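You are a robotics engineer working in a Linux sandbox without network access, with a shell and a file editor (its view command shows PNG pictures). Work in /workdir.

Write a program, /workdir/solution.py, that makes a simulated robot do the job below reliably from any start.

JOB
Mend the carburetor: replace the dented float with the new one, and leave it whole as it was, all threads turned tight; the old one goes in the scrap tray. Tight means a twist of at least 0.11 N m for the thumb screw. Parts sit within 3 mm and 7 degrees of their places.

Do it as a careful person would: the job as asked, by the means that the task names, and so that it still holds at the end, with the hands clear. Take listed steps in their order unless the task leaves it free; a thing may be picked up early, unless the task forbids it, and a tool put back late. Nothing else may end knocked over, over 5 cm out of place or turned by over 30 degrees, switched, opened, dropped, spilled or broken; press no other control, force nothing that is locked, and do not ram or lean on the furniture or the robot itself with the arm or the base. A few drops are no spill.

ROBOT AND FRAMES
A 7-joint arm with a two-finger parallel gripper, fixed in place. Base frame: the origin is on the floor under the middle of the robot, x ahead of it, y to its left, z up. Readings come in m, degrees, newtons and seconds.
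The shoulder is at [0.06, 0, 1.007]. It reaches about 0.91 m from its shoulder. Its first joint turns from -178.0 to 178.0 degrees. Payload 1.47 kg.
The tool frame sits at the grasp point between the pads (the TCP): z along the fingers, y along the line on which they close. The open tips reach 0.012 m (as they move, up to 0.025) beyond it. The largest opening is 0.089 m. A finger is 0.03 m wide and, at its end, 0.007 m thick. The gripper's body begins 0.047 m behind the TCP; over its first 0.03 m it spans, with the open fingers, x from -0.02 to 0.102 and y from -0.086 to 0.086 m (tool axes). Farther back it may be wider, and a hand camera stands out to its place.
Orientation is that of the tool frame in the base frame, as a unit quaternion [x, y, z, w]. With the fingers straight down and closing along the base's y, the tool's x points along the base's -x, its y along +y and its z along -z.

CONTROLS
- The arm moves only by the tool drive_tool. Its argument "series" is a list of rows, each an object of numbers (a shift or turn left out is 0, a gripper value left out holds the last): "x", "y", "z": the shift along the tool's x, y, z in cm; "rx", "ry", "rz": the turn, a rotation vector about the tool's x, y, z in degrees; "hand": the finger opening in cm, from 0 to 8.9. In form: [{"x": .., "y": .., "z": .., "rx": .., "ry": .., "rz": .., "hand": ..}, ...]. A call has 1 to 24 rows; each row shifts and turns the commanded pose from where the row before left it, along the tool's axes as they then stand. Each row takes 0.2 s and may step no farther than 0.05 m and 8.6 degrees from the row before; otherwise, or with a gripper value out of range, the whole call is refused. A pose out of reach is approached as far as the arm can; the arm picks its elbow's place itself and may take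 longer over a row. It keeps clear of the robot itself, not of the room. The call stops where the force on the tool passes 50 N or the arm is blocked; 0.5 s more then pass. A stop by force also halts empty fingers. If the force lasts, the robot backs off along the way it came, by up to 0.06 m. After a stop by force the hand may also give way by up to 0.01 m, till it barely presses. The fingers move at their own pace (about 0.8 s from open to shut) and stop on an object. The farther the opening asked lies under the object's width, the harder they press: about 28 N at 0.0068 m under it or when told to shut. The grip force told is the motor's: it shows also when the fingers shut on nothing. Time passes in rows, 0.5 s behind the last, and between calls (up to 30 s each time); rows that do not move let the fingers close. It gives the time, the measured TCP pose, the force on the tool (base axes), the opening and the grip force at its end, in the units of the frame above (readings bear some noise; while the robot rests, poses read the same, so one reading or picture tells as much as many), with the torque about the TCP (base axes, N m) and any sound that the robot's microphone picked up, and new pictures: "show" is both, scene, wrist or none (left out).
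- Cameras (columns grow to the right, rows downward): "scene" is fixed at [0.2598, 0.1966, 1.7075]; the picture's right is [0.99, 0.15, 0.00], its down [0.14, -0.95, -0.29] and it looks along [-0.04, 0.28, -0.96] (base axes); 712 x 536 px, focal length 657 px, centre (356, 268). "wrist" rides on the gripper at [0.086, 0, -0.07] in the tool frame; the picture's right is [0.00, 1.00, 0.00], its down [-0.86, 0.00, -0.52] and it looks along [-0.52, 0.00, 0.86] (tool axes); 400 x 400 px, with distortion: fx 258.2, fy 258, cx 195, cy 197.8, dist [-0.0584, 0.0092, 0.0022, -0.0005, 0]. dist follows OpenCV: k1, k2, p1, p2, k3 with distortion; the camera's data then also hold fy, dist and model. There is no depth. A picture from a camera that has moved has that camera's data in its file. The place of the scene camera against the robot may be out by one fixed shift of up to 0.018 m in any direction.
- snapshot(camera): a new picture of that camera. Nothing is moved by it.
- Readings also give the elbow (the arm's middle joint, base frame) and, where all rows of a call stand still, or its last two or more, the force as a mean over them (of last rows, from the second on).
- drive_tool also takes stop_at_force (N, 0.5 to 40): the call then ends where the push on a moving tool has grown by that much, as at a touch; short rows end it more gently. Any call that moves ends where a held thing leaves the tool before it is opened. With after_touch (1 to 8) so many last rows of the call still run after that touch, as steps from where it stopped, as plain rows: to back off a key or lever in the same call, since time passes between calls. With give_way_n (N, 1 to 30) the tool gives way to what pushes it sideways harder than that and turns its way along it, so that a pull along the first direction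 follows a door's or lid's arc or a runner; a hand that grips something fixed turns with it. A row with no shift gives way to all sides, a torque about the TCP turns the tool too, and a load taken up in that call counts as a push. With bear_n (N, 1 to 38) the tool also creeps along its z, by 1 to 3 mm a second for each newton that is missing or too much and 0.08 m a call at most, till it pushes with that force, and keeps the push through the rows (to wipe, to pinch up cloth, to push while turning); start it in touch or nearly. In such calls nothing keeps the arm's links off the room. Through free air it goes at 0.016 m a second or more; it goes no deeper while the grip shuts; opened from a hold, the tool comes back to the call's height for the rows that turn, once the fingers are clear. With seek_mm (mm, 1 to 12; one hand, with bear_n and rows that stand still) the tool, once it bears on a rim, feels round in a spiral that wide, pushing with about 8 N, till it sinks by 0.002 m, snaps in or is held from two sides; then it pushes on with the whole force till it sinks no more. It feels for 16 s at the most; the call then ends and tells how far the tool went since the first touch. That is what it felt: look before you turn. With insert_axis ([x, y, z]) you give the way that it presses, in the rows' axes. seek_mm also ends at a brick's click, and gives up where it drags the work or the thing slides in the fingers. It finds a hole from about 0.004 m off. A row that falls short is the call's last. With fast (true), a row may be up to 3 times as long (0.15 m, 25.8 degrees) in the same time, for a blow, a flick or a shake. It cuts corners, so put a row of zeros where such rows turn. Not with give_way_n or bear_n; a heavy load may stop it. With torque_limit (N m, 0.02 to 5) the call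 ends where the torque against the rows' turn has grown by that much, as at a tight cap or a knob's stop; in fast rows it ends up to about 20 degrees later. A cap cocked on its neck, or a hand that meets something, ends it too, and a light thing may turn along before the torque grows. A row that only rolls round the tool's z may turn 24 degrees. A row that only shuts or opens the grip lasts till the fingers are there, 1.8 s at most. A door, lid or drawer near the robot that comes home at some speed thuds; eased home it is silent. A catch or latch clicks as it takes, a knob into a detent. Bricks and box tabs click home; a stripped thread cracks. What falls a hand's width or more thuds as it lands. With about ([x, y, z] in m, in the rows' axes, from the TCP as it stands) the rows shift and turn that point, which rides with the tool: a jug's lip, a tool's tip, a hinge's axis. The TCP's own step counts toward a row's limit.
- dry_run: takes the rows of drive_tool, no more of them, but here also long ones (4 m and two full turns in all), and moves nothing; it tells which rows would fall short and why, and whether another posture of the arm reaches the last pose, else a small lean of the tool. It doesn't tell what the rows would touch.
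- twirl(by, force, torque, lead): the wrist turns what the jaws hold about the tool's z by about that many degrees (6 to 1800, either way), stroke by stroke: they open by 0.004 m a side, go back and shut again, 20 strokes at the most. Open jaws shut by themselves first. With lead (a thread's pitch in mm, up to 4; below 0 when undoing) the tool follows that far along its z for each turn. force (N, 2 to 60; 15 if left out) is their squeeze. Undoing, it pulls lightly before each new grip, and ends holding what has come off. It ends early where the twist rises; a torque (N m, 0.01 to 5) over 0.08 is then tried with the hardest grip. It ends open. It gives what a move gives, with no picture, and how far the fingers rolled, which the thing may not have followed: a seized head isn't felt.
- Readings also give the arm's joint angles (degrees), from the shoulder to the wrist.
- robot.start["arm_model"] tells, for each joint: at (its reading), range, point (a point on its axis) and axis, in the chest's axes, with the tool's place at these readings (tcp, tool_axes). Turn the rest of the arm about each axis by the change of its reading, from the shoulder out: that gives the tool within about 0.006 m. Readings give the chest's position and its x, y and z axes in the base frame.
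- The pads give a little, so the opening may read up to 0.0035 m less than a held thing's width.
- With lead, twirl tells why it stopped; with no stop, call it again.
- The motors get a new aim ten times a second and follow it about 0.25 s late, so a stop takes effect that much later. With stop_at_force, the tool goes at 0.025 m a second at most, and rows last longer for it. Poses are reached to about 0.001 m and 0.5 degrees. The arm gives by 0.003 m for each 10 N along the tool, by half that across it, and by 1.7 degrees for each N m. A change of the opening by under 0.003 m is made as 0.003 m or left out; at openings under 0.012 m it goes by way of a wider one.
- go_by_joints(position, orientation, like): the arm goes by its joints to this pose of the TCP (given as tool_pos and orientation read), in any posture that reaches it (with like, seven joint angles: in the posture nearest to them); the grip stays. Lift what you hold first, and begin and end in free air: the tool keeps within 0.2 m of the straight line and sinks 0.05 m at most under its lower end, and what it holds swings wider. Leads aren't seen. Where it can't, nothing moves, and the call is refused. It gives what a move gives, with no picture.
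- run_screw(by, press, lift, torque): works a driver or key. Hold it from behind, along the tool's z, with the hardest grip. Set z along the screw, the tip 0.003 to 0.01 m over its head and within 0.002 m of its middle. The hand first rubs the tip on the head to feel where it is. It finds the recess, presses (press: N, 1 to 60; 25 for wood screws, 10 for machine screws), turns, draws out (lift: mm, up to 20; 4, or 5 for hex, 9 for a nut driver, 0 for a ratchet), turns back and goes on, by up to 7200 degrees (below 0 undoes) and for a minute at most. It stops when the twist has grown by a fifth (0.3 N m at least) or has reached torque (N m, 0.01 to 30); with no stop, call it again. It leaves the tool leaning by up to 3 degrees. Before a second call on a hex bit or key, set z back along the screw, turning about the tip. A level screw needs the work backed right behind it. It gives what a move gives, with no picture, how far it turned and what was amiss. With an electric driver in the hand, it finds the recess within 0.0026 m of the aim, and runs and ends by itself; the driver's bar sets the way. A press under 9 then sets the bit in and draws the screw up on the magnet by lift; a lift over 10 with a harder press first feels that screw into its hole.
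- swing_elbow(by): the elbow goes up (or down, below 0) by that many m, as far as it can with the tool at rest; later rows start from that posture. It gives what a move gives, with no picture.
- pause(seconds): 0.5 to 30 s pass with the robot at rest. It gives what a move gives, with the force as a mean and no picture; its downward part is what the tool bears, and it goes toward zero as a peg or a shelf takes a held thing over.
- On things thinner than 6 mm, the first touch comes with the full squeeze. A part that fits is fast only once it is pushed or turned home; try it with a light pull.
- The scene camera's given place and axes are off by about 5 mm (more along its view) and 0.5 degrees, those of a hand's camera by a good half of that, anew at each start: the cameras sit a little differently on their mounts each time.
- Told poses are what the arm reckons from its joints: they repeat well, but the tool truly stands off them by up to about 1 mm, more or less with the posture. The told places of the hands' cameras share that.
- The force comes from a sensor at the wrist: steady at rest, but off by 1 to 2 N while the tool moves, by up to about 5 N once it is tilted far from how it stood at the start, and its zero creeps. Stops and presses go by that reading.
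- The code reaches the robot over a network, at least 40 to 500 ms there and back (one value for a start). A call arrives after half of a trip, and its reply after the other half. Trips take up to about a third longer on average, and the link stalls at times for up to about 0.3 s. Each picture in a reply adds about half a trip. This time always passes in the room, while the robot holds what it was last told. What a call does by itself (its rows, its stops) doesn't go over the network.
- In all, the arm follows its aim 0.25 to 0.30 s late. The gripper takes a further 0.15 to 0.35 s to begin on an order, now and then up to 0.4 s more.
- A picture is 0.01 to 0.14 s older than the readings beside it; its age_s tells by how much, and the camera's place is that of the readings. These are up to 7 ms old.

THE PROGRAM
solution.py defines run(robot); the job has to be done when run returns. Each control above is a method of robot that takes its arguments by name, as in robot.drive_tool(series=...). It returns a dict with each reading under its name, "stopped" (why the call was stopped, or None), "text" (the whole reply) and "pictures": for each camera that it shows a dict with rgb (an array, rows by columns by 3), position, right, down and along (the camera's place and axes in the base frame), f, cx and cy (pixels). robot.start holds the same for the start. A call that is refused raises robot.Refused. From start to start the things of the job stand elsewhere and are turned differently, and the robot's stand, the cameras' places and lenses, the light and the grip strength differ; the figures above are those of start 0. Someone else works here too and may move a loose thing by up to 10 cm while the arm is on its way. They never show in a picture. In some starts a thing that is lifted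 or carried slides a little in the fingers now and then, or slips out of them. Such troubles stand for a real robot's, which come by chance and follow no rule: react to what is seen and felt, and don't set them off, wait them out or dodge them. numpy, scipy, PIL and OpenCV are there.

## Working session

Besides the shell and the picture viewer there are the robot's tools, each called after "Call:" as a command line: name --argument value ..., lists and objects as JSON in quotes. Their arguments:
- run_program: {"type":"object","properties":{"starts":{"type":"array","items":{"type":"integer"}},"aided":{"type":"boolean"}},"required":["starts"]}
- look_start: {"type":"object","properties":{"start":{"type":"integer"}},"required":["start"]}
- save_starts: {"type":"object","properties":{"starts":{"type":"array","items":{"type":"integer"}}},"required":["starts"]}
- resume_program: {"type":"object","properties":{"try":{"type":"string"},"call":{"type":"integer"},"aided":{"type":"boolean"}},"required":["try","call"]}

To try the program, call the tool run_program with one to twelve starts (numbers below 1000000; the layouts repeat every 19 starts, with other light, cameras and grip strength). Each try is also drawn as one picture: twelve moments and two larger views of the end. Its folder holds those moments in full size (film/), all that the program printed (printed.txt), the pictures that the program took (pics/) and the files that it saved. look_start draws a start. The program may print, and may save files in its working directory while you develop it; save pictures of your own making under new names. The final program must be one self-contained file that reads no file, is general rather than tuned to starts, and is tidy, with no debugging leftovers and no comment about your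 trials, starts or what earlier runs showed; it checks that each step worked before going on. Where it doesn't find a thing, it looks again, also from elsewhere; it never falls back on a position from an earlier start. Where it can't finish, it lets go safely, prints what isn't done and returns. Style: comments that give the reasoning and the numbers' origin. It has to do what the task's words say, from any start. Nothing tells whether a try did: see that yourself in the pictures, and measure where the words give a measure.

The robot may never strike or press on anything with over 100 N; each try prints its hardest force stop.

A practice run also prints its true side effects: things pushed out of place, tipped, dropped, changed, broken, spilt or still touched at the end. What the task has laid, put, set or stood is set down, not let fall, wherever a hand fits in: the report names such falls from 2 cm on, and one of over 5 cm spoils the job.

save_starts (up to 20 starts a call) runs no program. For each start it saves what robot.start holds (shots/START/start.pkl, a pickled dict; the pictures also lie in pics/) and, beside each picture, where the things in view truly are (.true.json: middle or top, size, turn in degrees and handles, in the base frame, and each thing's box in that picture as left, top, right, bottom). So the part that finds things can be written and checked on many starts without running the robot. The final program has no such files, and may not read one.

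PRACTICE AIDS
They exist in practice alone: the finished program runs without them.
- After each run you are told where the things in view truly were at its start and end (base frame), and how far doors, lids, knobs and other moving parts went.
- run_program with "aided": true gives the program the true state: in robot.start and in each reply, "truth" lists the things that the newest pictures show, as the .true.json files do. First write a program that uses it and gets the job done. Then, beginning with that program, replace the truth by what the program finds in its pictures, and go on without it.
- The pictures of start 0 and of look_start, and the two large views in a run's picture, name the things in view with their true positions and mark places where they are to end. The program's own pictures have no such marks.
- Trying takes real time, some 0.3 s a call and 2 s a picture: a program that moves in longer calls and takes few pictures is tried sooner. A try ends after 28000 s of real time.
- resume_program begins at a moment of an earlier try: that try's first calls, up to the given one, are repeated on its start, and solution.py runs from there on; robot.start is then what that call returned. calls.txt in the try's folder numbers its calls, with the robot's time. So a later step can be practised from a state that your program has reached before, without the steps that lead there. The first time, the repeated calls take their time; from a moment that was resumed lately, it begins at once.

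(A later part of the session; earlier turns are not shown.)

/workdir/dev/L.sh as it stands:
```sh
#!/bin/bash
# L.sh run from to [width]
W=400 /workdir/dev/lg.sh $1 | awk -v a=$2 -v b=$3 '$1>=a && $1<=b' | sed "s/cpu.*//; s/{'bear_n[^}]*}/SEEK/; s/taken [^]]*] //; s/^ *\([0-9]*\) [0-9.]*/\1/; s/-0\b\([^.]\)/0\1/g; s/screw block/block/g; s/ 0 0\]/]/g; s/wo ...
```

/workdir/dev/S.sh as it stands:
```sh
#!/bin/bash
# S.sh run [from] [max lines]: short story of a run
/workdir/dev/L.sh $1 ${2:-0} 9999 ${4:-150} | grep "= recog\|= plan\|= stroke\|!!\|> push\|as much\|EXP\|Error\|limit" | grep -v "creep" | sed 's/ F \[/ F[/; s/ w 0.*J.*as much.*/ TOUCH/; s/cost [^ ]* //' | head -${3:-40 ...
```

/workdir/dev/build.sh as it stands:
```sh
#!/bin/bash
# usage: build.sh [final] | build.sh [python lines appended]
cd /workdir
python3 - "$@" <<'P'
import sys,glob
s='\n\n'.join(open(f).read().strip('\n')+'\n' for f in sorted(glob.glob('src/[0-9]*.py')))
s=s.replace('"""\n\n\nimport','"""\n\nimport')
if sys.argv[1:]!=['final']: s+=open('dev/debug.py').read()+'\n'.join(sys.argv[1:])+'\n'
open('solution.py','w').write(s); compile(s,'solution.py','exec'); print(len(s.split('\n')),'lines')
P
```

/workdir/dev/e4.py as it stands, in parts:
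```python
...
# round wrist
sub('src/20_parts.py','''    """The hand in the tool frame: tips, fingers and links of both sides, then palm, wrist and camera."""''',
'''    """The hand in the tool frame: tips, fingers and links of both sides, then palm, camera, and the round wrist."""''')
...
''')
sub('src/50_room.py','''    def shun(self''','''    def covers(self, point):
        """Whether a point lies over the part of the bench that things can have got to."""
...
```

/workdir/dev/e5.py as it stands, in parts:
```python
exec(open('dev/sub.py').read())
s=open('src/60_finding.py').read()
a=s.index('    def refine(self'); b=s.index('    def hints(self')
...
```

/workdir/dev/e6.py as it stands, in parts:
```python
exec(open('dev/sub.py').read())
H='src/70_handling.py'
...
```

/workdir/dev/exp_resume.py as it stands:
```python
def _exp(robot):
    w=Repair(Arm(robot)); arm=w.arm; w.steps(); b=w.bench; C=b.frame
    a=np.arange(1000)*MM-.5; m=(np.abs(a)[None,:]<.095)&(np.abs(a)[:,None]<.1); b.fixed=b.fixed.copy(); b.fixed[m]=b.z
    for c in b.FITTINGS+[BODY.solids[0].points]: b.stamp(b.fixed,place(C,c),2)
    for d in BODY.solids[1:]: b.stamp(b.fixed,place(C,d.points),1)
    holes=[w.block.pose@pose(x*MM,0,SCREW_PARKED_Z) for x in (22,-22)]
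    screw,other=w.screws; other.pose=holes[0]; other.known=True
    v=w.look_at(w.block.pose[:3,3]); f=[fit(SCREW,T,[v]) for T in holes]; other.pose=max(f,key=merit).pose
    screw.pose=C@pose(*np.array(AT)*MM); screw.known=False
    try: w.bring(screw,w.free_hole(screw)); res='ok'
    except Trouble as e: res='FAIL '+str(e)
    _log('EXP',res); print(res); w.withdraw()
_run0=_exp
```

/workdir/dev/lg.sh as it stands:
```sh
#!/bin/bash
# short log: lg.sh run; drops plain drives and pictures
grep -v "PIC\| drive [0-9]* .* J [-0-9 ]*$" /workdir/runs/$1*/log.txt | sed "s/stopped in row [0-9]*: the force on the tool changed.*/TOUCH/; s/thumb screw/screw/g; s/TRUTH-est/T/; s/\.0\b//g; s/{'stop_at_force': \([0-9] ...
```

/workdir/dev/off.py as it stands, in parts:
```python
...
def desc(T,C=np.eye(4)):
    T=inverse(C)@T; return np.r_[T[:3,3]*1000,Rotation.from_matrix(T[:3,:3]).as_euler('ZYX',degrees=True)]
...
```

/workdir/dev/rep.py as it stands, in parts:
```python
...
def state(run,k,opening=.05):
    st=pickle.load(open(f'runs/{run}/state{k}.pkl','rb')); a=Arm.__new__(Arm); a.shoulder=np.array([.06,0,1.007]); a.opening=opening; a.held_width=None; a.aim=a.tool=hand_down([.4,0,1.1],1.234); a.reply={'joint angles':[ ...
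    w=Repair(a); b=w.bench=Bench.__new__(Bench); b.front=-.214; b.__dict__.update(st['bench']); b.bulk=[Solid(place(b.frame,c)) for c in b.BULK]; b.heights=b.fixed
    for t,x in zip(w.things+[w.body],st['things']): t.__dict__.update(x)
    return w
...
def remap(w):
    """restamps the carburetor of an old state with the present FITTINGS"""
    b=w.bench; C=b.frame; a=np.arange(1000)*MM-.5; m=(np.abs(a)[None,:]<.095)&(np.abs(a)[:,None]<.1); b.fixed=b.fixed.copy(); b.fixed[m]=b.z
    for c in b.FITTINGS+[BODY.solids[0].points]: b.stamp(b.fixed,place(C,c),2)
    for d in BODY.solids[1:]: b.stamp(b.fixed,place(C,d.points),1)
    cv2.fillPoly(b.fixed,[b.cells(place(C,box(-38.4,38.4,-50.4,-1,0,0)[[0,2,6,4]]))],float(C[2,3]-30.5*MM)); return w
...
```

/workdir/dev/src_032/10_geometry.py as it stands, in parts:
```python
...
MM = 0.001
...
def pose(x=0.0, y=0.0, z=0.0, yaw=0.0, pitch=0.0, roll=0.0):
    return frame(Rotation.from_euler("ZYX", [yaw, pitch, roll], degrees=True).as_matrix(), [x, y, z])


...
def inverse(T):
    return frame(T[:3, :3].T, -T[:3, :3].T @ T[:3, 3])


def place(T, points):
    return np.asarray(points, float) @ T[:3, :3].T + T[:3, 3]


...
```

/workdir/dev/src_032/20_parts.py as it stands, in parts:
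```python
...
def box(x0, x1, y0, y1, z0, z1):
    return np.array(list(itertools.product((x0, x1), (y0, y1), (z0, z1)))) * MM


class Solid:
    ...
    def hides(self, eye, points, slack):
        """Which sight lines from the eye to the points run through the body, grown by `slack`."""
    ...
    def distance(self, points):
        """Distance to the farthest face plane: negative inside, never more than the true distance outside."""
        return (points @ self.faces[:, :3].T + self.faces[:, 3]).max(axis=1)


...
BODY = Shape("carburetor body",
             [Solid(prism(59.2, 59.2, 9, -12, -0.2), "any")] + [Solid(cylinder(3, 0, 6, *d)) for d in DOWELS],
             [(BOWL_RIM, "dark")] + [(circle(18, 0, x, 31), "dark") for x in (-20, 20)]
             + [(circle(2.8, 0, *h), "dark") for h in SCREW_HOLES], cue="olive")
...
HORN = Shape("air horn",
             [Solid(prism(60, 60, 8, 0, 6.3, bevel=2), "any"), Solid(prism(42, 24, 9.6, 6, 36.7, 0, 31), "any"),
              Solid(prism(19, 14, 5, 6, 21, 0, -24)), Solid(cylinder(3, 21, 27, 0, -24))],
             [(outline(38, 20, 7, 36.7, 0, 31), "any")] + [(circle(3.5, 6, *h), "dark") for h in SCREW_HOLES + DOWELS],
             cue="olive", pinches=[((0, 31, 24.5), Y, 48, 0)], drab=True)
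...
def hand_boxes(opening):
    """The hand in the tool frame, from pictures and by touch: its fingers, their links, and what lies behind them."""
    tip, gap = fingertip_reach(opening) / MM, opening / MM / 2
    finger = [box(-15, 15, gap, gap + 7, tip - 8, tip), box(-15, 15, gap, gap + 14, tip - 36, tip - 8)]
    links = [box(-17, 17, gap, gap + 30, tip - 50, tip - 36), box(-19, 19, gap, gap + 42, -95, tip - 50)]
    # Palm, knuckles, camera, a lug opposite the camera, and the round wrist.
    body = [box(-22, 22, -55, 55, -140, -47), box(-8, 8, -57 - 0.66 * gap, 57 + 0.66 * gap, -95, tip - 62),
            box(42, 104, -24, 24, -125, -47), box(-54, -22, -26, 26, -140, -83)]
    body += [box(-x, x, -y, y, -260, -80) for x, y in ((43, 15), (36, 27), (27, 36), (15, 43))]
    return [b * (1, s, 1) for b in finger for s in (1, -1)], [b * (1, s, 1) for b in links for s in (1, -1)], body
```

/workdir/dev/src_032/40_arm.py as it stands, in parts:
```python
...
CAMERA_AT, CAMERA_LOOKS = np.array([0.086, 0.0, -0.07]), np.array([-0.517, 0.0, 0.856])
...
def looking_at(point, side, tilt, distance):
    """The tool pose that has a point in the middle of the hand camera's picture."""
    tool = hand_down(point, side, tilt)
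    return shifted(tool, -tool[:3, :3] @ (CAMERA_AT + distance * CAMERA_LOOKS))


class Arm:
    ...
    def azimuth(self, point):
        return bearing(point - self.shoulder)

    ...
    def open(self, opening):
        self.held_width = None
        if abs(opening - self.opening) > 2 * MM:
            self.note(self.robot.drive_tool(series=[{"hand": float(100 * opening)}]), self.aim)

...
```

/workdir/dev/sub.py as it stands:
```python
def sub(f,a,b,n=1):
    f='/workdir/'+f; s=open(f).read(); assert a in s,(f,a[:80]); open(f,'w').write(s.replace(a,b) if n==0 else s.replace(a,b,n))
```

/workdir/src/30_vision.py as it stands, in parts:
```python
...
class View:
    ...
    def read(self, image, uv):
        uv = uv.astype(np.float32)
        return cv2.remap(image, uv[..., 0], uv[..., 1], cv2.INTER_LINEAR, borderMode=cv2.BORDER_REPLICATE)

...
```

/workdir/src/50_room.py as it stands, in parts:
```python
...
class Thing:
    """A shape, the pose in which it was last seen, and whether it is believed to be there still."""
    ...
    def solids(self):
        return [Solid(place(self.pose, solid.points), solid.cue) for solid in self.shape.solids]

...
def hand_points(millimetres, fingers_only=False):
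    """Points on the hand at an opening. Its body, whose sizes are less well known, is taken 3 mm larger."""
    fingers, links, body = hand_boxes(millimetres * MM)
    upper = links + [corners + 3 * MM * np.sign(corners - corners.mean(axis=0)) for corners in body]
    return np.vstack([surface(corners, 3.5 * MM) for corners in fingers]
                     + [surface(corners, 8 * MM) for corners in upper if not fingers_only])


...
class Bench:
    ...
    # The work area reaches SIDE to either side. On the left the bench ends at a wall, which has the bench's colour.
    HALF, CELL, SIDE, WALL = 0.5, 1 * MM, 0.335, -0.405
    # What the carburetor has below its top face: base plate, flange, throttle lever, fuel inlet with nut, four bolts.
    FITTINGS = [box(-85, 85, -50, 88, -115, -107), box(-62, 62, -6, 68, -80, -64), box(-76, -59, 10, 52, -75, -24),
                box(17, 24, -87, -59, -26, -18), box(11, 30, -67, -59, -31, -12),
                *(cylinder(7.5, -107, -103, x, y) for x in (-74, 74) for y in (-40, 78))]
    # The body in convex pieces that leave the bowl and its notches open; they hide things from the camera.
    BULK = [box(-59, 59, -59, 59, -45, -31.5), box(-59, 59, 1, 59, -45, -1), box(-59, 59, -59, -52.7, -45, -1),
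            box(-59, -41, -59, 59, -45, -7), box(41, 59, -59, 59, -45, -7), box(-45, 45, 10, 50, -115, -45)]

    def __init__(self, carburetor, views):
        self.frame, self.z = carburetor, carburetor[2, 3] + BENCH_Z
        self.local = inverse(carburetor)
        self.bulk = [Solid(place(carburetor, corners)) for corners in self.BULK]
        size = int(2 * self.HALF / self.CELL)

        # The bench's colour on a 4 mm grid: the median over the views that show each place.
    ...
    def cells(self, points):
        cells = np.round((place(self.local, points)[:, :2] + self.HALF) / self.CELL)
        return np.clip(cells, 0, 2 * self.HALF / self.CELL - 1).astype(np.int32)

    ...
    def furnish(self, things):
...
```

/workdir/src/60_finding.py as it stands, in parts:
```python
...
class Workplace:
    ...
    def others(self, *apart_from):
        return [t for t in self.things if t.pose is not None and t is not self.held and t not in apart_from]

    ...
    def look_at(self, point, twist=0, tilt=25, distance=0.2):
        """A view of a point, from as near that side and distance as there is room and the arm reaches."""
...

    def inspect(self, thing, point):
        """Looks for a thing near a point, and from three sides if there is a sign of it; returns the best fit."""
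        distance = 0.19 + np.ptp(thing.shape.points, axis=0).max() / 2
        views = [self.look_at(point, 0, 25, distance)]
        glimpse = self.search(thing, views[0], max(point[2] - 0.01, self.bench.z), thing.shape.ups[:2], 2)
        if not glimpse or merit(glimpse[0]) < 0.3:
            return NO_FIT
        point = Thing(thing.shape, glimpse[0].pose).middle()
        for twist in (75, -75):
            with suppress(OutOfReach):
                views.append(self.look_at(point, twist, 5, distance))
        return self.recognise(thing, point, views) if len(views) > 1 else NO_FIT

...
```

View /workdir/v/m.png

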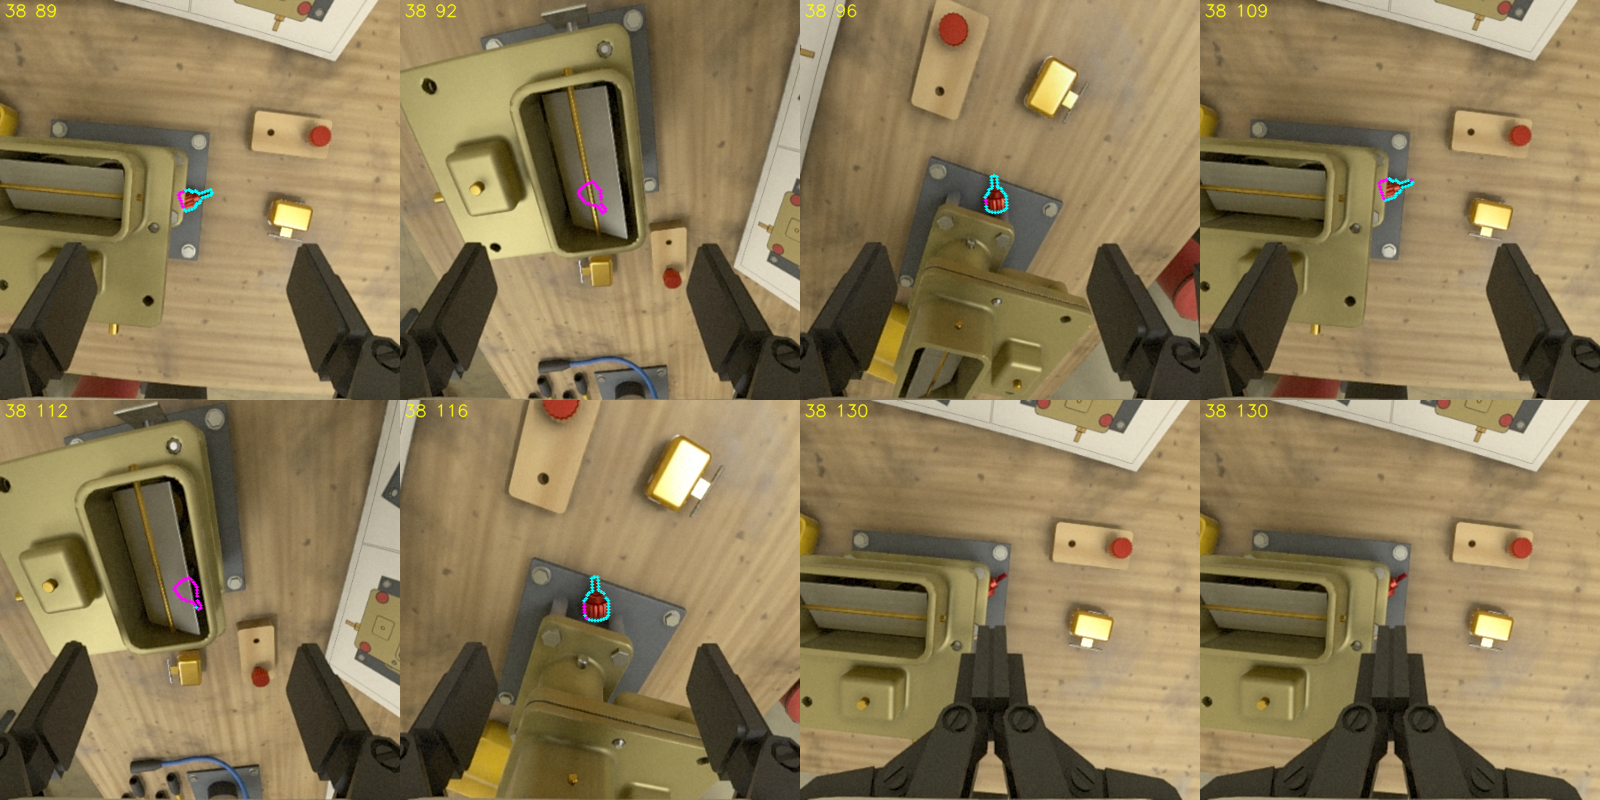

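```bash
cd /workdir && dev/L.sh 033_start40 171 173 230 | grep drive; cat > /tmp/q.py <<'E'
import sys,warnings; warnings.simplefilter('ignore'); sys.argv=['x']
exec(open('dev/rep.py').read())
w=remap(state('027_start40',2)); C=w.bench.frame; w.bench.furnish(w.others(*w.screws))
T=C@pose(.2117,-.0225,-.0703,32.7,-59.6,-179.9); P=hand_points(32); Q=place(T,P); c,r=w.bench.cells(Q).T; d=Q[:,2]-w.bench.heights[r,c]
for k in np.argsort(d)[[0,100,300,600]]: print(P[k]*1000,place(inverse(C),Q[k])*1000,d[k]*1000)
for S in Thing(HORN,C).solids()[:1]+Thing(BODY,C).solids()[:1]:
    e=S.distance(Q); k=e.argmin(); print('dist',e[k]*1000,P[k]*1000)
    for pt in place(C,np.array([(59,-59,0),(59,-59,-38),(59,-20,6),(20,-87,-22)])*MM): print(place(inverse(T),pt)*1000)
print(desc(w.new_float.pose,C),place(inverse(C),w.arm.shoulder))
E
python3 /tmp/q.py; grep -h "Missed\|met something beside" runs/03[1-4]*/log.txt | wc -l
```

```text
173 drive 16 f5 [210.7 -22.9 -67.4 | 32 -60 -180] F [0.9, 0.2, 0.1] w 0.0316 J 89 28 -36 139 -97 40 163 TOUCH
[-15.    23.    24.73] [235.7  -34.38 -95.77] 19.226324793914618
[-11.67 -16.    13.62] [207.94  -5.87 -87.24] 27.75845404585009
[-15.   -26.5   -8.16] [185.05  -8.13 -79.09] 35.912915345146516
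[-57.   -14.5  -95.75] [110.17 -70.65 -71.  ] 44.00211267700838
dist 8.23076411035567 [ -10.8  -46.  -170. ]
[ -14.37  -52.06 -163.32]
[ -47.14  -52.03 -144.09]
[   1.47  -84.86 -148.13]
[ -57.61  -49.62 -193.55]
dist 7.44868492526507 [ -25.  -58. -143.]
[ -14.37  -52.06 -163.32]
[ -47.14  -52.03 -144.09]
[   1.47  -84.86 -148.13]
[ -57.61  -49.62 -193.55]
[  71.82 -100.02 -104.7    47.63    0.     -0.  ] [ 0.12 -0.47  0.17]
8
```

```bash
cd /workdir && cat > /tmp/e7.py <<'E'
exec(open('dev/sub.py').read())
f='src/60_finding.py'
sub(f,'''        views = [self.look_at(point, 0, 25, distance)]
        glimpse''','''        first = self.open_sides(thing, point, distance)[0]
        views = [self.look_at(point, *first, distance)]
        glimpse''')
sub(f,'''        for twist in (75, -75):
            with suppress(OutOfReach):
                views.append(self.look_at(point, twist, 5, distance))
''','''        for side in self.open_sides(thing, point, distance):
            with suppress(OutOfReach):
                views += [self.look_at(point, *side, distance)] if side != first and len(views) < 3 else []
''')
sub(f,'''    def inspect(self, thing, point):''','''    def open_sides(self, thing, point, distance):
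        """Twists and tilts for looks at a point: from above and from the sides, the unobstructed ones first."""
        blockers = self.blockers(thing)

        def hidden(side):
            eye = place(looking_at(point, self.arm.azimuth(point) + side[0], side[1], distance), CAMERA_AT)
            return any(solid.hides(eye, point[None], 8 * MM)[0] for solid in blockers)

        return sorted([(0, 25), (75, 5), (-75, 5), (0, 0), (130, 5), (-130, 5), (40, 0), (-40, 0)], key=hidden)

    def inspect(self, thing, point):''')
sub('src/50_room.py','''box(41, 59, -59, 59, -45, -7), box(-45, 45, 10, 50, -115, -45)]''','''box(41, 59, -59, 59, -45, -7), box(-45, 45, 10, 50, -115, -45),
            FITTINGS[1]]''')
sub('src/20_parts.py','''    # Palm, knuckles, camera, a lug opposite the camera, and the round wrist.''','''    # Palm, knuckles, camera, a lug opposite the camera, and the round wrist, which widens farther back.''')
sub('src/20_parts.py','''    body += [box(-x, x, -y, y, -260, -80) for x, y in ((43, 15), (36, 27), (27, 36), (15, 43))]
''','''    body += [box(-x, x, -y, y, back, front) * (wider, wider, 1) for x, y in ((43, 15), (36, 27), (27, 36), (15, 43))
             for back, front, wider in ((-140, -80, 1.0), (-260, -140, 1.25))]
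''')
E
python3 /tmp/e7.py; awk 'length>120' src/*.py; dev/build.sh "RESUME='/workdir/runs/027_start38/state2.pkl'" "AT=(69,17,-95)" "$(cat dev/exp_resume.py)"
```

```text
2313 lines
```

Call:
resume_program --try "027_start38" --call 192 --aided true

```text
start 38: the program ran to its end; ended at 1334 s after 182 calls; force stops 0; side effects: none; picture: runs/035_start38/film.png
truly, at the start (base frame, m): new float middle [0.473, 0.334, 0.73], turned 129.0 degrees; air horn middle [0.344, 0.457, 0.854], turned -45.0 degrees; thumb screw middle [0.28, 0.464, 0.843], turned -45.0 degrees; thumb screw middle [0.351, 0.393, 0.843], turned -45.0 degrees; scrap top [0.251, 0.643, 0.724], turned -64.0 degrees; coil lead middle [0.648, 0.189, 0.816]; lead boot middle [0.54, 0.123, 0.729], turned -46.0 degrees; lead boot middle [0.687, 0.136, 0.865], turned -45.0 degrees; lead boot middle [0.562, 0.052, 0.729], turned 45.0 degrees; lead boot middle [0.609, 0.098, 0.729], turned 45.0 degrees
truly, at the end (base frame, m): new float middle [0.473, 0.334, 0.73], turned 129.0 degrees; air horn middle [0.343, 0.457, 0.854], turned -45.0 degrees; thumb screw middle [0.426, 0.44, 0.738], turned -96.0 degrees; thumb screw middle [0.543, 0.389, 0.74], turned 44.0 degrees; scrap top [0.251, 0.643, 0.724], turned -64.0 degrees; screw block middle [0.528, 0.405, 0.729], turned -46.0 degrees; scrap tray middle [0.251, 0.643, 0.734], turned -64.0 degrees; leaflet middle [0.572, 0.662, 0.853], turned -54.0 degrees
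FAIL the arm met something
```

```bash
cd /workdir && dev/S.sh 035_start38;  dev/build.sh "RESUME='/workdir/runs/027_start45/state2.pkl'" "AT=(-6,-87,-109)" "$(cat dev/exp_resume.py)"
```

```text
83 = recognise screw [67.2 16.8 -97.9 | 104.9 -90 -80.3] 0.95 
83 = plan screw Seat None 
94 = recognise screw [68.2 16.9 -96.4 | 104.8 -90 -79.1] 0.87 
94 = plan screw Seat None 
94 > push_out screw
94 = stroke screw [92.8 -14.1 -74.9 | 15 15 180][92.7 103.9 -74.9 | 15 15 180] 
123 = recognise screw [75.2 40.9 -105.7 | 63.3 55 173.3] 0.26 
144 = recognise screw [61.5 40.3 -97.8 | 104.2 -90 -64.6] 0.90 
144 = plan screw Seat None 
144 > push_out screw
144 = stroke screw [90.8 3.8 -75.4 | 30 15 -160][90.7 96.8 -75.4 | 30 15 -160] 
163 = recognise screw [62 40.7 -97.1 | 104.4 -90 -63.6] 0.94 
163 = plan screw Seat None 
163 > push_out screw
163 = stroke screw [88.4 13.2 -74.7 | -15 15 160][88.3 106.2 -74.7 | -15 15 160] 
180 = recognise screw [62.1 40.7 -97.5 | 104.3 -90 -63.5] 0.94 
180 = plan screw Seat None 
180 > push_out screw
180 = stroke screw [92.9 7.7 -74.8 | -30 30 180][92.8 100.7 -74.8 | -30 30 180] 
201 = recognise screw [61.8 40.1 -97.7 | 104.3 -90 -64.6] 0.98 
201 = plan screw Seat None 
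201 > push_out screw
201 = stroke screw [95 9.5 -75.8 | 165 -45 -180][94.9 102.5 -75.8 | 165 -45 -180] 
204 !! push_out screw Trouble the arm met something
216 = recognise screw [61.9 40.1 -97.5 | 104.7 -90 -64.9] 0.93 
216 = plan screw Seat None 
216 > push_out screw
216 = stroke screw [95 9.5 -75.6 | 165 -45 -180][94.9 102.5 -75.6 | 165 -45 -180] 
219 !! push_out screw Trouble the arm met something
231 = recognise screw [61.6 40.2 -97.7 | 104.4 -90 -64.8] 0.98 
231 = plan screw Seat None 
231 > push_out screw
231 = stroke screw [94.8 9.6 -75.8 | 165 -45 -180][94.7 102.6 -75.8 | 165 -45 -180] 
234 !! push_out screw Trouble the arm met something
245 = recognise screw [61.8 40 -97.6 | 104.4 -90 -64.5] 0.95 
245 = plan screw Seat None 
245 > push_out screw
245 = stroke screw [94.9 9.4 -75.7 | 165 -45 -180][94.8 102.4 -75.7 | 165 -45 -180] 
248 !! push_out screw Trouble the arm met something
248 EXP FAIL the arm met something
2313 lines
```

Call:
resume_program --try "027_start45" --call 206 --aided true

```text
start 45: the program ran to its end; ended at 1075 s after 163 calls; force stops 0; side effects: none; picture: runs/036_start45/film.png
truly, at the start (base frame, m): new float middle [0.513, 0.247, 0.73], turned -120.0 degrees; air horn middle [0.379, 0.351, 0.854], turned -45.0 degrees; thumb screw middle [0.315, 0.358, 0.843], turned -45.0 degrees; thumb screw middle [0.386, 0.287, 0.843], turned -45.0 degrees; scrap top [0.217, 0.471, 0.724], turned -25.0 degrees; screw block middle [0.566, 0.297, 0.729], turned -45.0 degrees; scrap tray middle [0.217, 0.471, 0.734], turned -25.0 degrees; leaflet middle [0.525, 0.645, 0.853], turned -33.0 degrees
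truly, at the end (base frame, m): new float middle [0.24, 0.308, 0.73], turned 1.0 degrees; air horn middle [0.379, 0.351, 0.854], turned -45.0 degrees; thumb screw middle [0.545, 0.328, 0.74], turned -71.0 degrees; thumb screw middle [0.577, 0.296, 0.74], turned -44.0 degrees; scrap top [0.217, 0.471, 0.724], turned -25.0 degrees; screw block middle [0.561, 0.312, 0.729], turned -43.0 degrees; scrap tray middle [0.217, 0.471, 0.734], turned -25.0 degrees; leaflet middle [0.525, 0.645, 0.853], turned -33.0 degrees
ok
```

```bash
cd /workdir && dev/S.sh 036_start45;  dev/build.sh "RESUME='/workdir/runs/027_start46/state2.pkl'" "AT=(73,28,-105)" "$(cat dev/exp_resume.py)"
```

```text
100 = recognise screw [142.4 57.4 -105.2 | 86.4 -90 154.1] 0.74 
112 = recognise block [155.1 99.9 -115 | -179.8] 0.86 
121 = recognise new float [162.1 18.7 -104.7 | -73.8] 0.73 
122 = plan screw Seat new float grip [0 6.5 16.1 | 180 0 180] tool [168.3 20.5 -88.6 | 106.2 0 -180] to [-69.7 -130.5 -88.6 | -133.8 0 -1
154 = recognise new float [-63.5 -133.6 -104.7 | 46.8] 0.72 
158 = plan screw Seat grip [17.1 0 -8 | 0 -90 0] tool [138.4 50.4 -88.1 | 60.6 0 180] to [38 154.9 -88.1 | 179.3 0 -180] open 0.028 -> Lay
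190 = recognise screw [31.7 157.1 -105.2 | 87.3 -90 -89.3] 0.82 
191 = plan screw Seat grip [-18 0 15.2 | 180 30 180] tool [16.5 157.7 -87.2 | -2 -60 180] to [194.5 104.7 -62.8 | 15.2 30 180] open 0.
226 = recognise screw [178.2 101.9 -85 | 166.1] 0.67 
235 = recognise block [156.4 100.6 -115 | -178.5] 0.85 
235 EXP ok
2313 lines
```

Call:
resume_program --try "027_start46" --call 126 --aided true

```text
start 46: the program ran to its end; ended at 743 s after 87 calls; force stops 0; side effects: none; picture: runs/037_start46/film.png
truly, at the start (base frame, m): new float middle [0.572, 0.157, 0.73], turned 93.0 degrees; air horn middle [0.616, 0.28, 0.854], turned -90.0 degrees; thumb screw middle [0.576, 0.33, 0.843], turned -90.0 degrees; thumb screw middle [0.576, 0.23, 0.843], turned -90.0 degrees; scrap top [0.487, 0.259, 0.724], turned -7.0 degrees
truly, at the end (base frame, m): new float middle [0.572, 0.157, 0.73], turned 93.0 degrees; air horn middle [0.616, 0.28, 0.854], turned -90.0 degrees; thumb screw middle [0.712, 0.129, 0.74], turned 150.0 degrees; thumb screw middle [0.709, 0.085, 0.74], turned 151.0 degrees; scrap top [0.487, 0.259, 0.724], turned -7.0 degrees; scrap tray middle [0.487, 0.259, 0.734], turned -7.0 degrees; screw block middle [0.711, 0.107, 0.729], turned -95.0 degrees; leaflet middle [0.917, 0.351, 0.853], turned -92.0 degrees
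ok
```

```bash
cd /workdir && dev/S.sh 037_start46
```

```text
97 = recognise screw None 0.00 
109 = recognise screw [11.3 -2.8 33.6 | 88.6] 0.79 
110 = plan screw Seat grip [10 0 21.3 | 180 -45 180] tool [11.1 -12.8 54.9 | 88.6 -45 180] to [185 87.1 -63.7 | 45.4 -45 180] open 0.0
156 EXP ok
```

```bash
cd /workdir && ls runs | tail -4 && dev/L.sh 035_start38 201 206 330 | grep -v "search\|PIC\|refine"; grep -h "met something$" runs/0[23]*/log.txt | wc -l; grep -B1 "arm met something" runs/0[23]*/log.txt | grep drive | sed 's/ F \[.*\] w / /' | cut -c1-230 | head -20
```

```text
034_start38
035_start38
036_start45
037_start46
201 = recognise screw [61.8 40.1 -97.7 | 104.3 -90 -64.6] 0.98 
201 = plan screw Seat None 
201 > push_out screw
201 = stroke screw [95 9.5 -75.8 | 165 -45 -180][94.9 102.5 -75.8 | 165 -45 -180] 
204 drive 1 [80.5 64.5 31.9 | 55.6 -0.1 180] F [-0.4, 0.2, -0.4] w 0 J 39 29 12 95 -7 56 43 the held thing left the tool; 
204 !! push_out screw Trouble the arm met something
205 > locate screw
5
runs/035_start38/log.txt- 204 1170.9     drive 1  [80.5 64.5 31.9 | 55.6 -0.1 180.0] 0.0 J 39 29 12 95 -7 56 43 stopped in row 1: the held thing left the tool; the commanded pose is now the measured one {'stopped in row 1': 'the h
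runs/035_start38/log.txt- 219 1223.7     drive 1  [79.7 64.0 37.1 | 55.5 -0.1 180.0] 0.0 J 38 28 13 95 -8 57 44 stopped in row 1: the held thing left the tool; the commanded pose is now the measured one {'stopped in row 1': 'the h
runs/035_start38/log.txt- 234 1276.9     drive 1  [80.4 64.4 37.7 | 55.5 -0.2 180.0] 0.0 J 38 28 14 95 -8 57 44 stopped in row 1: the held thing left the tool; the commanded pose is now the measured one {'stopped in row 1': 'the h
runs/035_start38/log.txt- 248 1328.8     drive 1  [80.6 63.6 44.7 | 55.6 -0.1 180.0] 0.0 J 37 28 15 95 -8 58 44 stopped in row 1: the held thing left the tool; the commanded pose is now the measured one {'stopped in row 1': 'the h
```

```bash
cd /workdir && wc -l src/*.py && cat src/00_head.py src/10_geometry.py src/20_parts.py
```

```text
     7 src/00_head.py
   139 src/10_geometry.py
   176 src/20_parts.py
   398 src/30_vision.py
   193 src/40_arm.py
   209 src/50_room.py
   343 src/60_finding.py
   608 src/70_handling.py
    74 src/80_job.py
  2147 total
"""Replaces the dented float of a carburetor with a new one.

The hand camera is calibrated on the carburetor itself, and every part is placed by fitting its shape to the edges in
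pictures. One routine, Handler.bring, moves each part: it finds it, picks a grip for which the hand has room at both
ends, sets it down by touch, and looks whether it is in place. After any mishap (a part moved, slid or dropped) it
starts over from wherever the part then is.
"""
import itertools
from collections import namedtuple
from contextlib import suppress
from dataclasses import dataclass
from functools import cached_property, lru_cache

import cv2
import numpy as np
from scipy.fft import fft2, ifft2
from scipy.ndimage import gaussian_filter
from scipy.optimize import least_squares
from scipy.spatial import ConvexHull
from scipy.spatial.transform import Rotation

MM = 0.001
UP = np.array([0.0, 0.0, 1.0])


class Trouble(Exception):
    """A step did not work; the caller looks again and tries anew."""


class Missed(Trouble):
    """The part was not got hold of."""


class Cramped(Trouble):
    """In its present grip the part cannot be put where it should go."""


class Stuck(Trouble):
    """The part does not go down into its place."""


class OutOfReach(Trouble):
    """The arm cannot take the hand where it should go."""


class Lost(Trouble):
    """A thing was not found anywhere."""


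# --------------------------------------------------------------------------
# Poses (4 x 4 matrices, metres and degrees)
# --------------------------------------------------------------------------

def pose(x=0.0, y=0.0, z=0.0, yaw=0.0, pitch=0.0, roll=0.0):
    return frame(Rotation.from_euler("ZYX", [yaw, pitch, roll], degrees=True).as_matrix(), [x, y, z])


def frame(axes, origin):
    T = np.eye(4)
    T[:3, :3], T[:3, 3] = axes, origin
    return T


def inverse(T):
    return frame(T[:3, :3].T, -T[:3, :3].T @ T[:3, 3])


def place(T, points):
    return np.asarray(points, float) @ T[:3, :3].T + T[:3, 3]


def shifted(T, by):
    return frame(T[:3, :3], T[:3, 3] + by)


def at_height(T, z):
    return shifted(T, (z - T[2, 3]) * UP)


def at_height_all(points, z):
    return points * (1, 1, 0) + z * UP


def turn_matrix(rotation_vector):
    return Rotation.from_rotvec(rotation_vector).as_matrix()


def turn_vector(axes):
    return Rotation.from_matrix(axes).as_rotvec()


def unit(vector):
    return vector / np.linalg.norm(vector)


def rounded(matrix):
    """A key under which nearly equal matrices meet."""
    return tuple(np.round(100 * matrix).astype(int).flat)


def wrap(angle):
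    return (angle + 180.0) % 360.0 - 180.0


def bearing(v):
    return np.degrees(np.arctan2(v[1], v[0]))


def turn_about(axis, start, end):
    """The angle from one direction to another, both square to the axis."""
    return np.degrees(np.arctan2(np.cross(start, end) @ axis, start @ end))


def corner(a, b, opposite):
    """A triangle's angle between the sides a and b."""
    return np.degrees(np.arccos((a * a + b * b - opposite * opposite) / (2 * a * b)))


def lean(T):
    """Angle between a part's z and the vertical."""
    return np.degrees(np.arccos(np.clip(T[2, 2], -1.0, 1.0)))


def apart(A, B):
    """Distance and angle between two poses."""
    return np.linalg.norm(A[:3, 3] - B[:3, 3]), np.degrees(np.linalg.norm(turn_vector(A[:3, :3].T @ B[:3, :3])))


def between(A, B, share):
    return frame(A[:3, :3] @ turn_matrix(share * turn_vector(A[:3, :3].T @ B[:3, :3])),
                 A[:3, 3] + share * (B[:3, 3] - A[:3, 3]))


def turned_up(direction):
    """The smallest turn that makes a direction point up."""
    axis = np.cross(direction, UP)
    angle = np.arctan2(np.linalg.norm(axis), np.dot(direction, UP))
    axis = axis / np.linalg.norm(axis) if np.linalg.norm(axis) > 1e-9 else np.array([1.0, 0.0, 0.0])
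    return frame(turn_matrix(axis * angle), np.zeros(3))


def hand_down(position, side, tilt=0.0):
    """Fingers down, the camera towards the bearing `side`. A tilt of 31 degrees makes it look straight down."""
    return pose(*position, yaw=side, roll=180.0) @ pose(pitch=tilt)


# --------------------------------------------------------------------------
# Shapes. Sizes are in mm, measured on the parts in rectified pictures and by touch.
# --------------------------------------------------------------------------

def outline(half_x, half_y, radius, z, x=0.0, y=0.0, steps=6):
    """Corners of a rounded rectangle (or a circle), anticlockwise."""
    corners = []
    for k, (sx, sy) in enumerate([(1, 1), (-1, 1), (-1, -1), (1, -1)]):
        a = np.radians(90 * k + np.linspace(1, 89, steps))
        corners.append(np.c_[x + sx * (half_x - radius) + radius * np.cos(a),
                             y + sy * (half_y - radius) + radius * np.sin(a), np.full(steps, z)])
    return np.vstack(corners) * MM


def circle(radius, z, x=0.0, y=0.0):
    return outline(radius, radius, radius, z, x, y)


def prism(half_x, half_y, radius, z0, z1, x=0.0, y=0.0, bevel=0.0):
    """An upright prism with rounded corners; `bevel` rounds its upper and lower edges."""
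    rings = []
    for a in np.radians([0, 30, 60, 90] if bevel else [0]):
        inset, drop = bevel * (1 - np.cos(a)), bevel * (1 - np.sin(a))
        rings += [outline(half_x - inset, half_y - inset, radius - inset, z, x, y) for z in (z0 + drop, z1 - drop)]
    return np.vstack(rings)


def cylinder(radius, z0, z1, x=0.0, y=0.0):
    return prism(radius, radius, radius, z0, z1, x, y)


def box(x0, x1, y0, y1, z0, z1):
    return np.array(list(itertools.product((x0, x1), (y0, y1), (z0, z1)))) * MM


class Solid:
    """A convex body. `cue` names the colour measure that is high inside its silhouette; without one it only hides."""

    def __init__(self, points, cue=None):
        self.points, self.cue = points, cue
        self.faces = np.unique(ConvexHull(points).equations.round(6), axis=0)

    def hides(self, eye, points, slack):
        """Which sight lines from the eye to the points run through the body, grown by `slack`."""
        normals, offsets = self.faces[:, :3], self.faces[:, 3] - slack
        start, rate = normals @ eye + offsets, (points - eye) @ normals.T
        share = -start / np.where(np.abs(rate) < 1e-9, 1e-9, rate)
        enter = np.where(rate < 0, share, 0.0).max(axis=1)
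        leave = np.where(rate >= 0, share, 1.0).min(axis=1)
        return enter < np.minimum(leave, 1.0)

    def distance(self, points):
        """Distance to the farthest face plane: negative inside, never more than the true distance outside."""
        return (points @ self.faces[:, :3].T + self.faces[:, 3]).max(axis=1)


@dataclass(eq=False)
class Shape:
    name: str
    solids: list
    rims: list = ()         # level closed curves, each with the cue that is high inside it
    cue: str = None         # the colour by which it is searched for
    ups: list = (UP,)       # its own directions that can point up when it lies still, the handiest first
    pinches: list = ()      # places between two parallel faces: middle (mm), closing line, width (mm), dislike
    turns: int = 1          # it looks the same this many times in a turn about its z
    drab: bool = False      # its colour is too near the bench's or the floor's to search by

    @cached_property
    def points(self):
        return np.vstack([solid.points for solid in self.solids])

    @cached_property
    def inner(self):
        """Points well inside its two main bodies, where its colour is sampled."""
        return np.vstack([share * solid.points + (1 - share) * solid.points.mean(axis=0)
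                          for solid in self.solids[:2] for share in (0.4, 0.8)])

    def bottom(self, T):
        return place(T, self.points)[:, 2].min()

    def stood(self, T, level):
        """The pose T, raised or lowered until the shape touches that level."""
        return shifted(T, (level - self.bottom(T)) * UP)

    def settled(self, T):
        """How it would lie when let go in the pose T: the index in `ups`, the pose, and how far it has to tip."""
        tips = [(lean(S @ inverse(turned_up(up))), k, S) for k, up in enumerate(self.ups) for S in self.alike(T)]
        tip, k, S = min(tips, key=lambda option: option[0])
        return k, frame(turned_up(S[:3, :3] @ self.ups[k])[:3, :3] @ S[:3, :3], T[:3, 3]), tip

    def alike(self, T):
        return [T @ pose(yaw=360.0 * k / self.turns) for k in range(self.turns)]


X, Y, Z = np.eye(3)

# The carburetor's frame: origin in the middle of the body's top face, x along the two screws, y towards the barrels.
BENCH_Z = -115 * MM
SCREW_HOLES = [(50, -40), (-50, -40)]
DOWELS = [(50, 10), (-50, 48)]
BOWL_RIM = np.array([(40, 0, 0), (-40, 0, 0), (-40, -16, 0), (-47.5, -16, 0), (-47.5, -32, 0), (-40, -32, 0),
                     (-40, -51.7, 0), (40, -51.7, 0), (40, -32, 0), (47.5, -32, 0), (47.5, -16, 0), (40, -16, 0)]) * MM

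BODY = Shape("carburetor body",
             [Solid(prism(59.2, 59.2, 9, -12, -0.2), "any")] + [Solid(cylinder(3, 0, 6, *d)) for d in DOWELS],
             [(BOWL_RIM, "dark")] + [(circle(18, 0, x, 31), "dark") for x in (-20, 20)]
             + [(circle(2.8, 0, *h), "dark") for h in SCREW_HOLES], cue="olive")

# The air horn is the bowl's lid: a plate with a throat, by which it is carried, and a dome with a vent.
HORN = Shape("air horn",
             [Solid(prism(60, 60, 8, 0, 6.3, bevel=2), "any"), Solid(prism(42, 24, 9.6, 6, 36.7, 0, 31), "any"),
              Solid(prism(19, 14, 5, 6, 21, 0, -24)), Solid(cylinder(3, 21, 27, 0, -24))],
             [(outline(38, 20, 7, 36.7, 0, 31), "any")] + [(circle(3.5, 6, *h), "dark") for h in SCREW_HOLES + DOWELS],
             cue="olive", pinches=[((0, 31, 24.5), Y, 48, 0)], drab=True)

# A screw's origin is the middle of its knurled head, so that it is the same in a grip whichever way it points.
SCREW = Shape("thumb screw",
              [Solid(cylinder(9.8, -6, 6), "red"), Solid(cylinder(6.5, -12, -6), "red"),
               Solid(cylinder(2.4, -26, -12), "red")],
              cue="red", ups=(X, -Z), turns=24,
              pinches=[((0, 0, 0), Y, 20, 0), ((0, 0, -3), Y, 20, 15), ((0, 0, -10), Z, 32.5, 40)])
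# Heights of the head's middle: tight and standing on its thread's start (over the body), parked (over the bench).
SCREW_TIGHT_Z, SCREW_START_Z, SCREW_PARKED_Z = 18 * MM, 24.5 * MM, 30 * MM
SCREW_PITCH = 1 * MM
# Half as much again as the 0.11 N m that the job asks for, as a margin for the torque sensor's noise.
TIGHT = 0.17

# The baffle is a bar with a knob; its origin is the middle of the knob.
BAFFLE = Shape("baffle",
               [Solid(box(-46.4, 46.4, -7, 7, -12, -8), "any"), Solid(box(-10.9, 10.9, -7, 7, -8, 8), "any")],
               [(outline(46.4, 7, 0.2, -8), "pale"), (outline(10.9, 7, 0.2, 8), "pale")],
               cue="pale", ups=(Z, Y, -Z), turns=2,
               pinches=[((0, 0, 2), X, 22, 0), ((0, 0, -2), Y, 14, 0), ((0, 0, -2), Z, 20, 20),
                        ((34, 0, -10), Z, 4, 60)])
BAFFLE_HOME = pose(0, -24 * MM, 6.6 * MM)


def float_shape(name, cue, edges):
    """A float's origin is the middle of its body; its hinge pin lies towards +y, above the middle."""
    return Shape(name, [Solid(prism(20.8, 13.8, 5, -10.3, 10.3, bevel=3.6), edges),
                        Solid(box(-7, 7, 14, 24.3, 2, 3.4), edges),
                        Solid(cylinder(1.3, -18.3, 18.3, 2.7, 25.6)[:, ::-1], "pale")],
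                 cue=cue, ups=(Z, Y, -Z, X, -X),
                 pinches=[((0, 3, 0), X, 42, 0), ((0, 0, 0), Z, 20.5, 0), ((0, 6.5, 0), Y, 40.7, 60)])


NEW_FLOAT = float_shape("new float", "brass", "brass")
OLD_FLOAT = float_shape("dented float", "brown", "any")
FLOAT_HOME = pose(0, -33.6 * MM, -19.2 * MM)

# The block for the screws and the tray have their origins on the bench.
BLOCK_HOLES = [(22, 0), (-22, 0)]
BLOCK = Shape("screw block", [Solid(prism(40, 20, 4, 0, 17.8))],
              [(outline(40, 20, 4, 18), "light")] + [(circle(3.2, 18, *h), "dark") for h in BLOCK_HOLES],
              cue="pine", turns=2, drab=True)
TRAY_FLOOR = 4 * MM
TRAY = Shape("scrap tray", [Solid(prism(64.5, 49.5, 9, 0, 26.5), "any")], cue="yellow", turns=2)


def fingertip_reach(opening):
    """How far the tips stand beyond the TCP: the fingers swing on an arc (touched on a bench)."""
    return np.interp(opening, np.array([0, 15, 28, 40, 55, 70, 89]) * MM,
                     np.array([24.3, 25.2, 25.0, 24.2, 22.2, 18.6, 12.3]) * MM)


def hand_boxes(opening):
    """The hand in the tool frame, from pictures and by touch: its fingers, their links, and what lies behind them."""
    tip, gap = fingertip_reach(opening) / MM, opening / MM / 2
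    finger = [box(-15, 15, gap, gap + 7, tip - 8, tip), box(-15, 15, gap, gap + 14, tip - 36, tip - 8)]
    links = [box(-17, 17, gap, gap + 30, tip - 50, tip - 36), box(-19, 19, gap, gap + 42, -95, tip - 50)]
    # Palm, knuckles, camera, a lug opposite the camera, and the round wrist, which widens farther back.
    body = [box(-22, 22, -55, 55, -140, -47), box(-8, 8, -57 - 0.66 * gap, 57 + 0.66 * gap, -95, tip - 62),
            box(42, 104, -24, 24, -125, -47), box(-54, -22, -26, 26, -140, -83)]
    body += [box(-x, x, -y, y, back, front) * (wider, wider, 1) for x, y in ((43, 15), (36, 27), (27, 36), (15, 43))
             for back, front, wider in ((-140, -80, 1.0), (-260, -140, 1.25))]
    return [b * (1, s, 1) for b in finger for s in (1, -1)], [b * (1, s, 1) for b in links for s in (1, -1)], body
```

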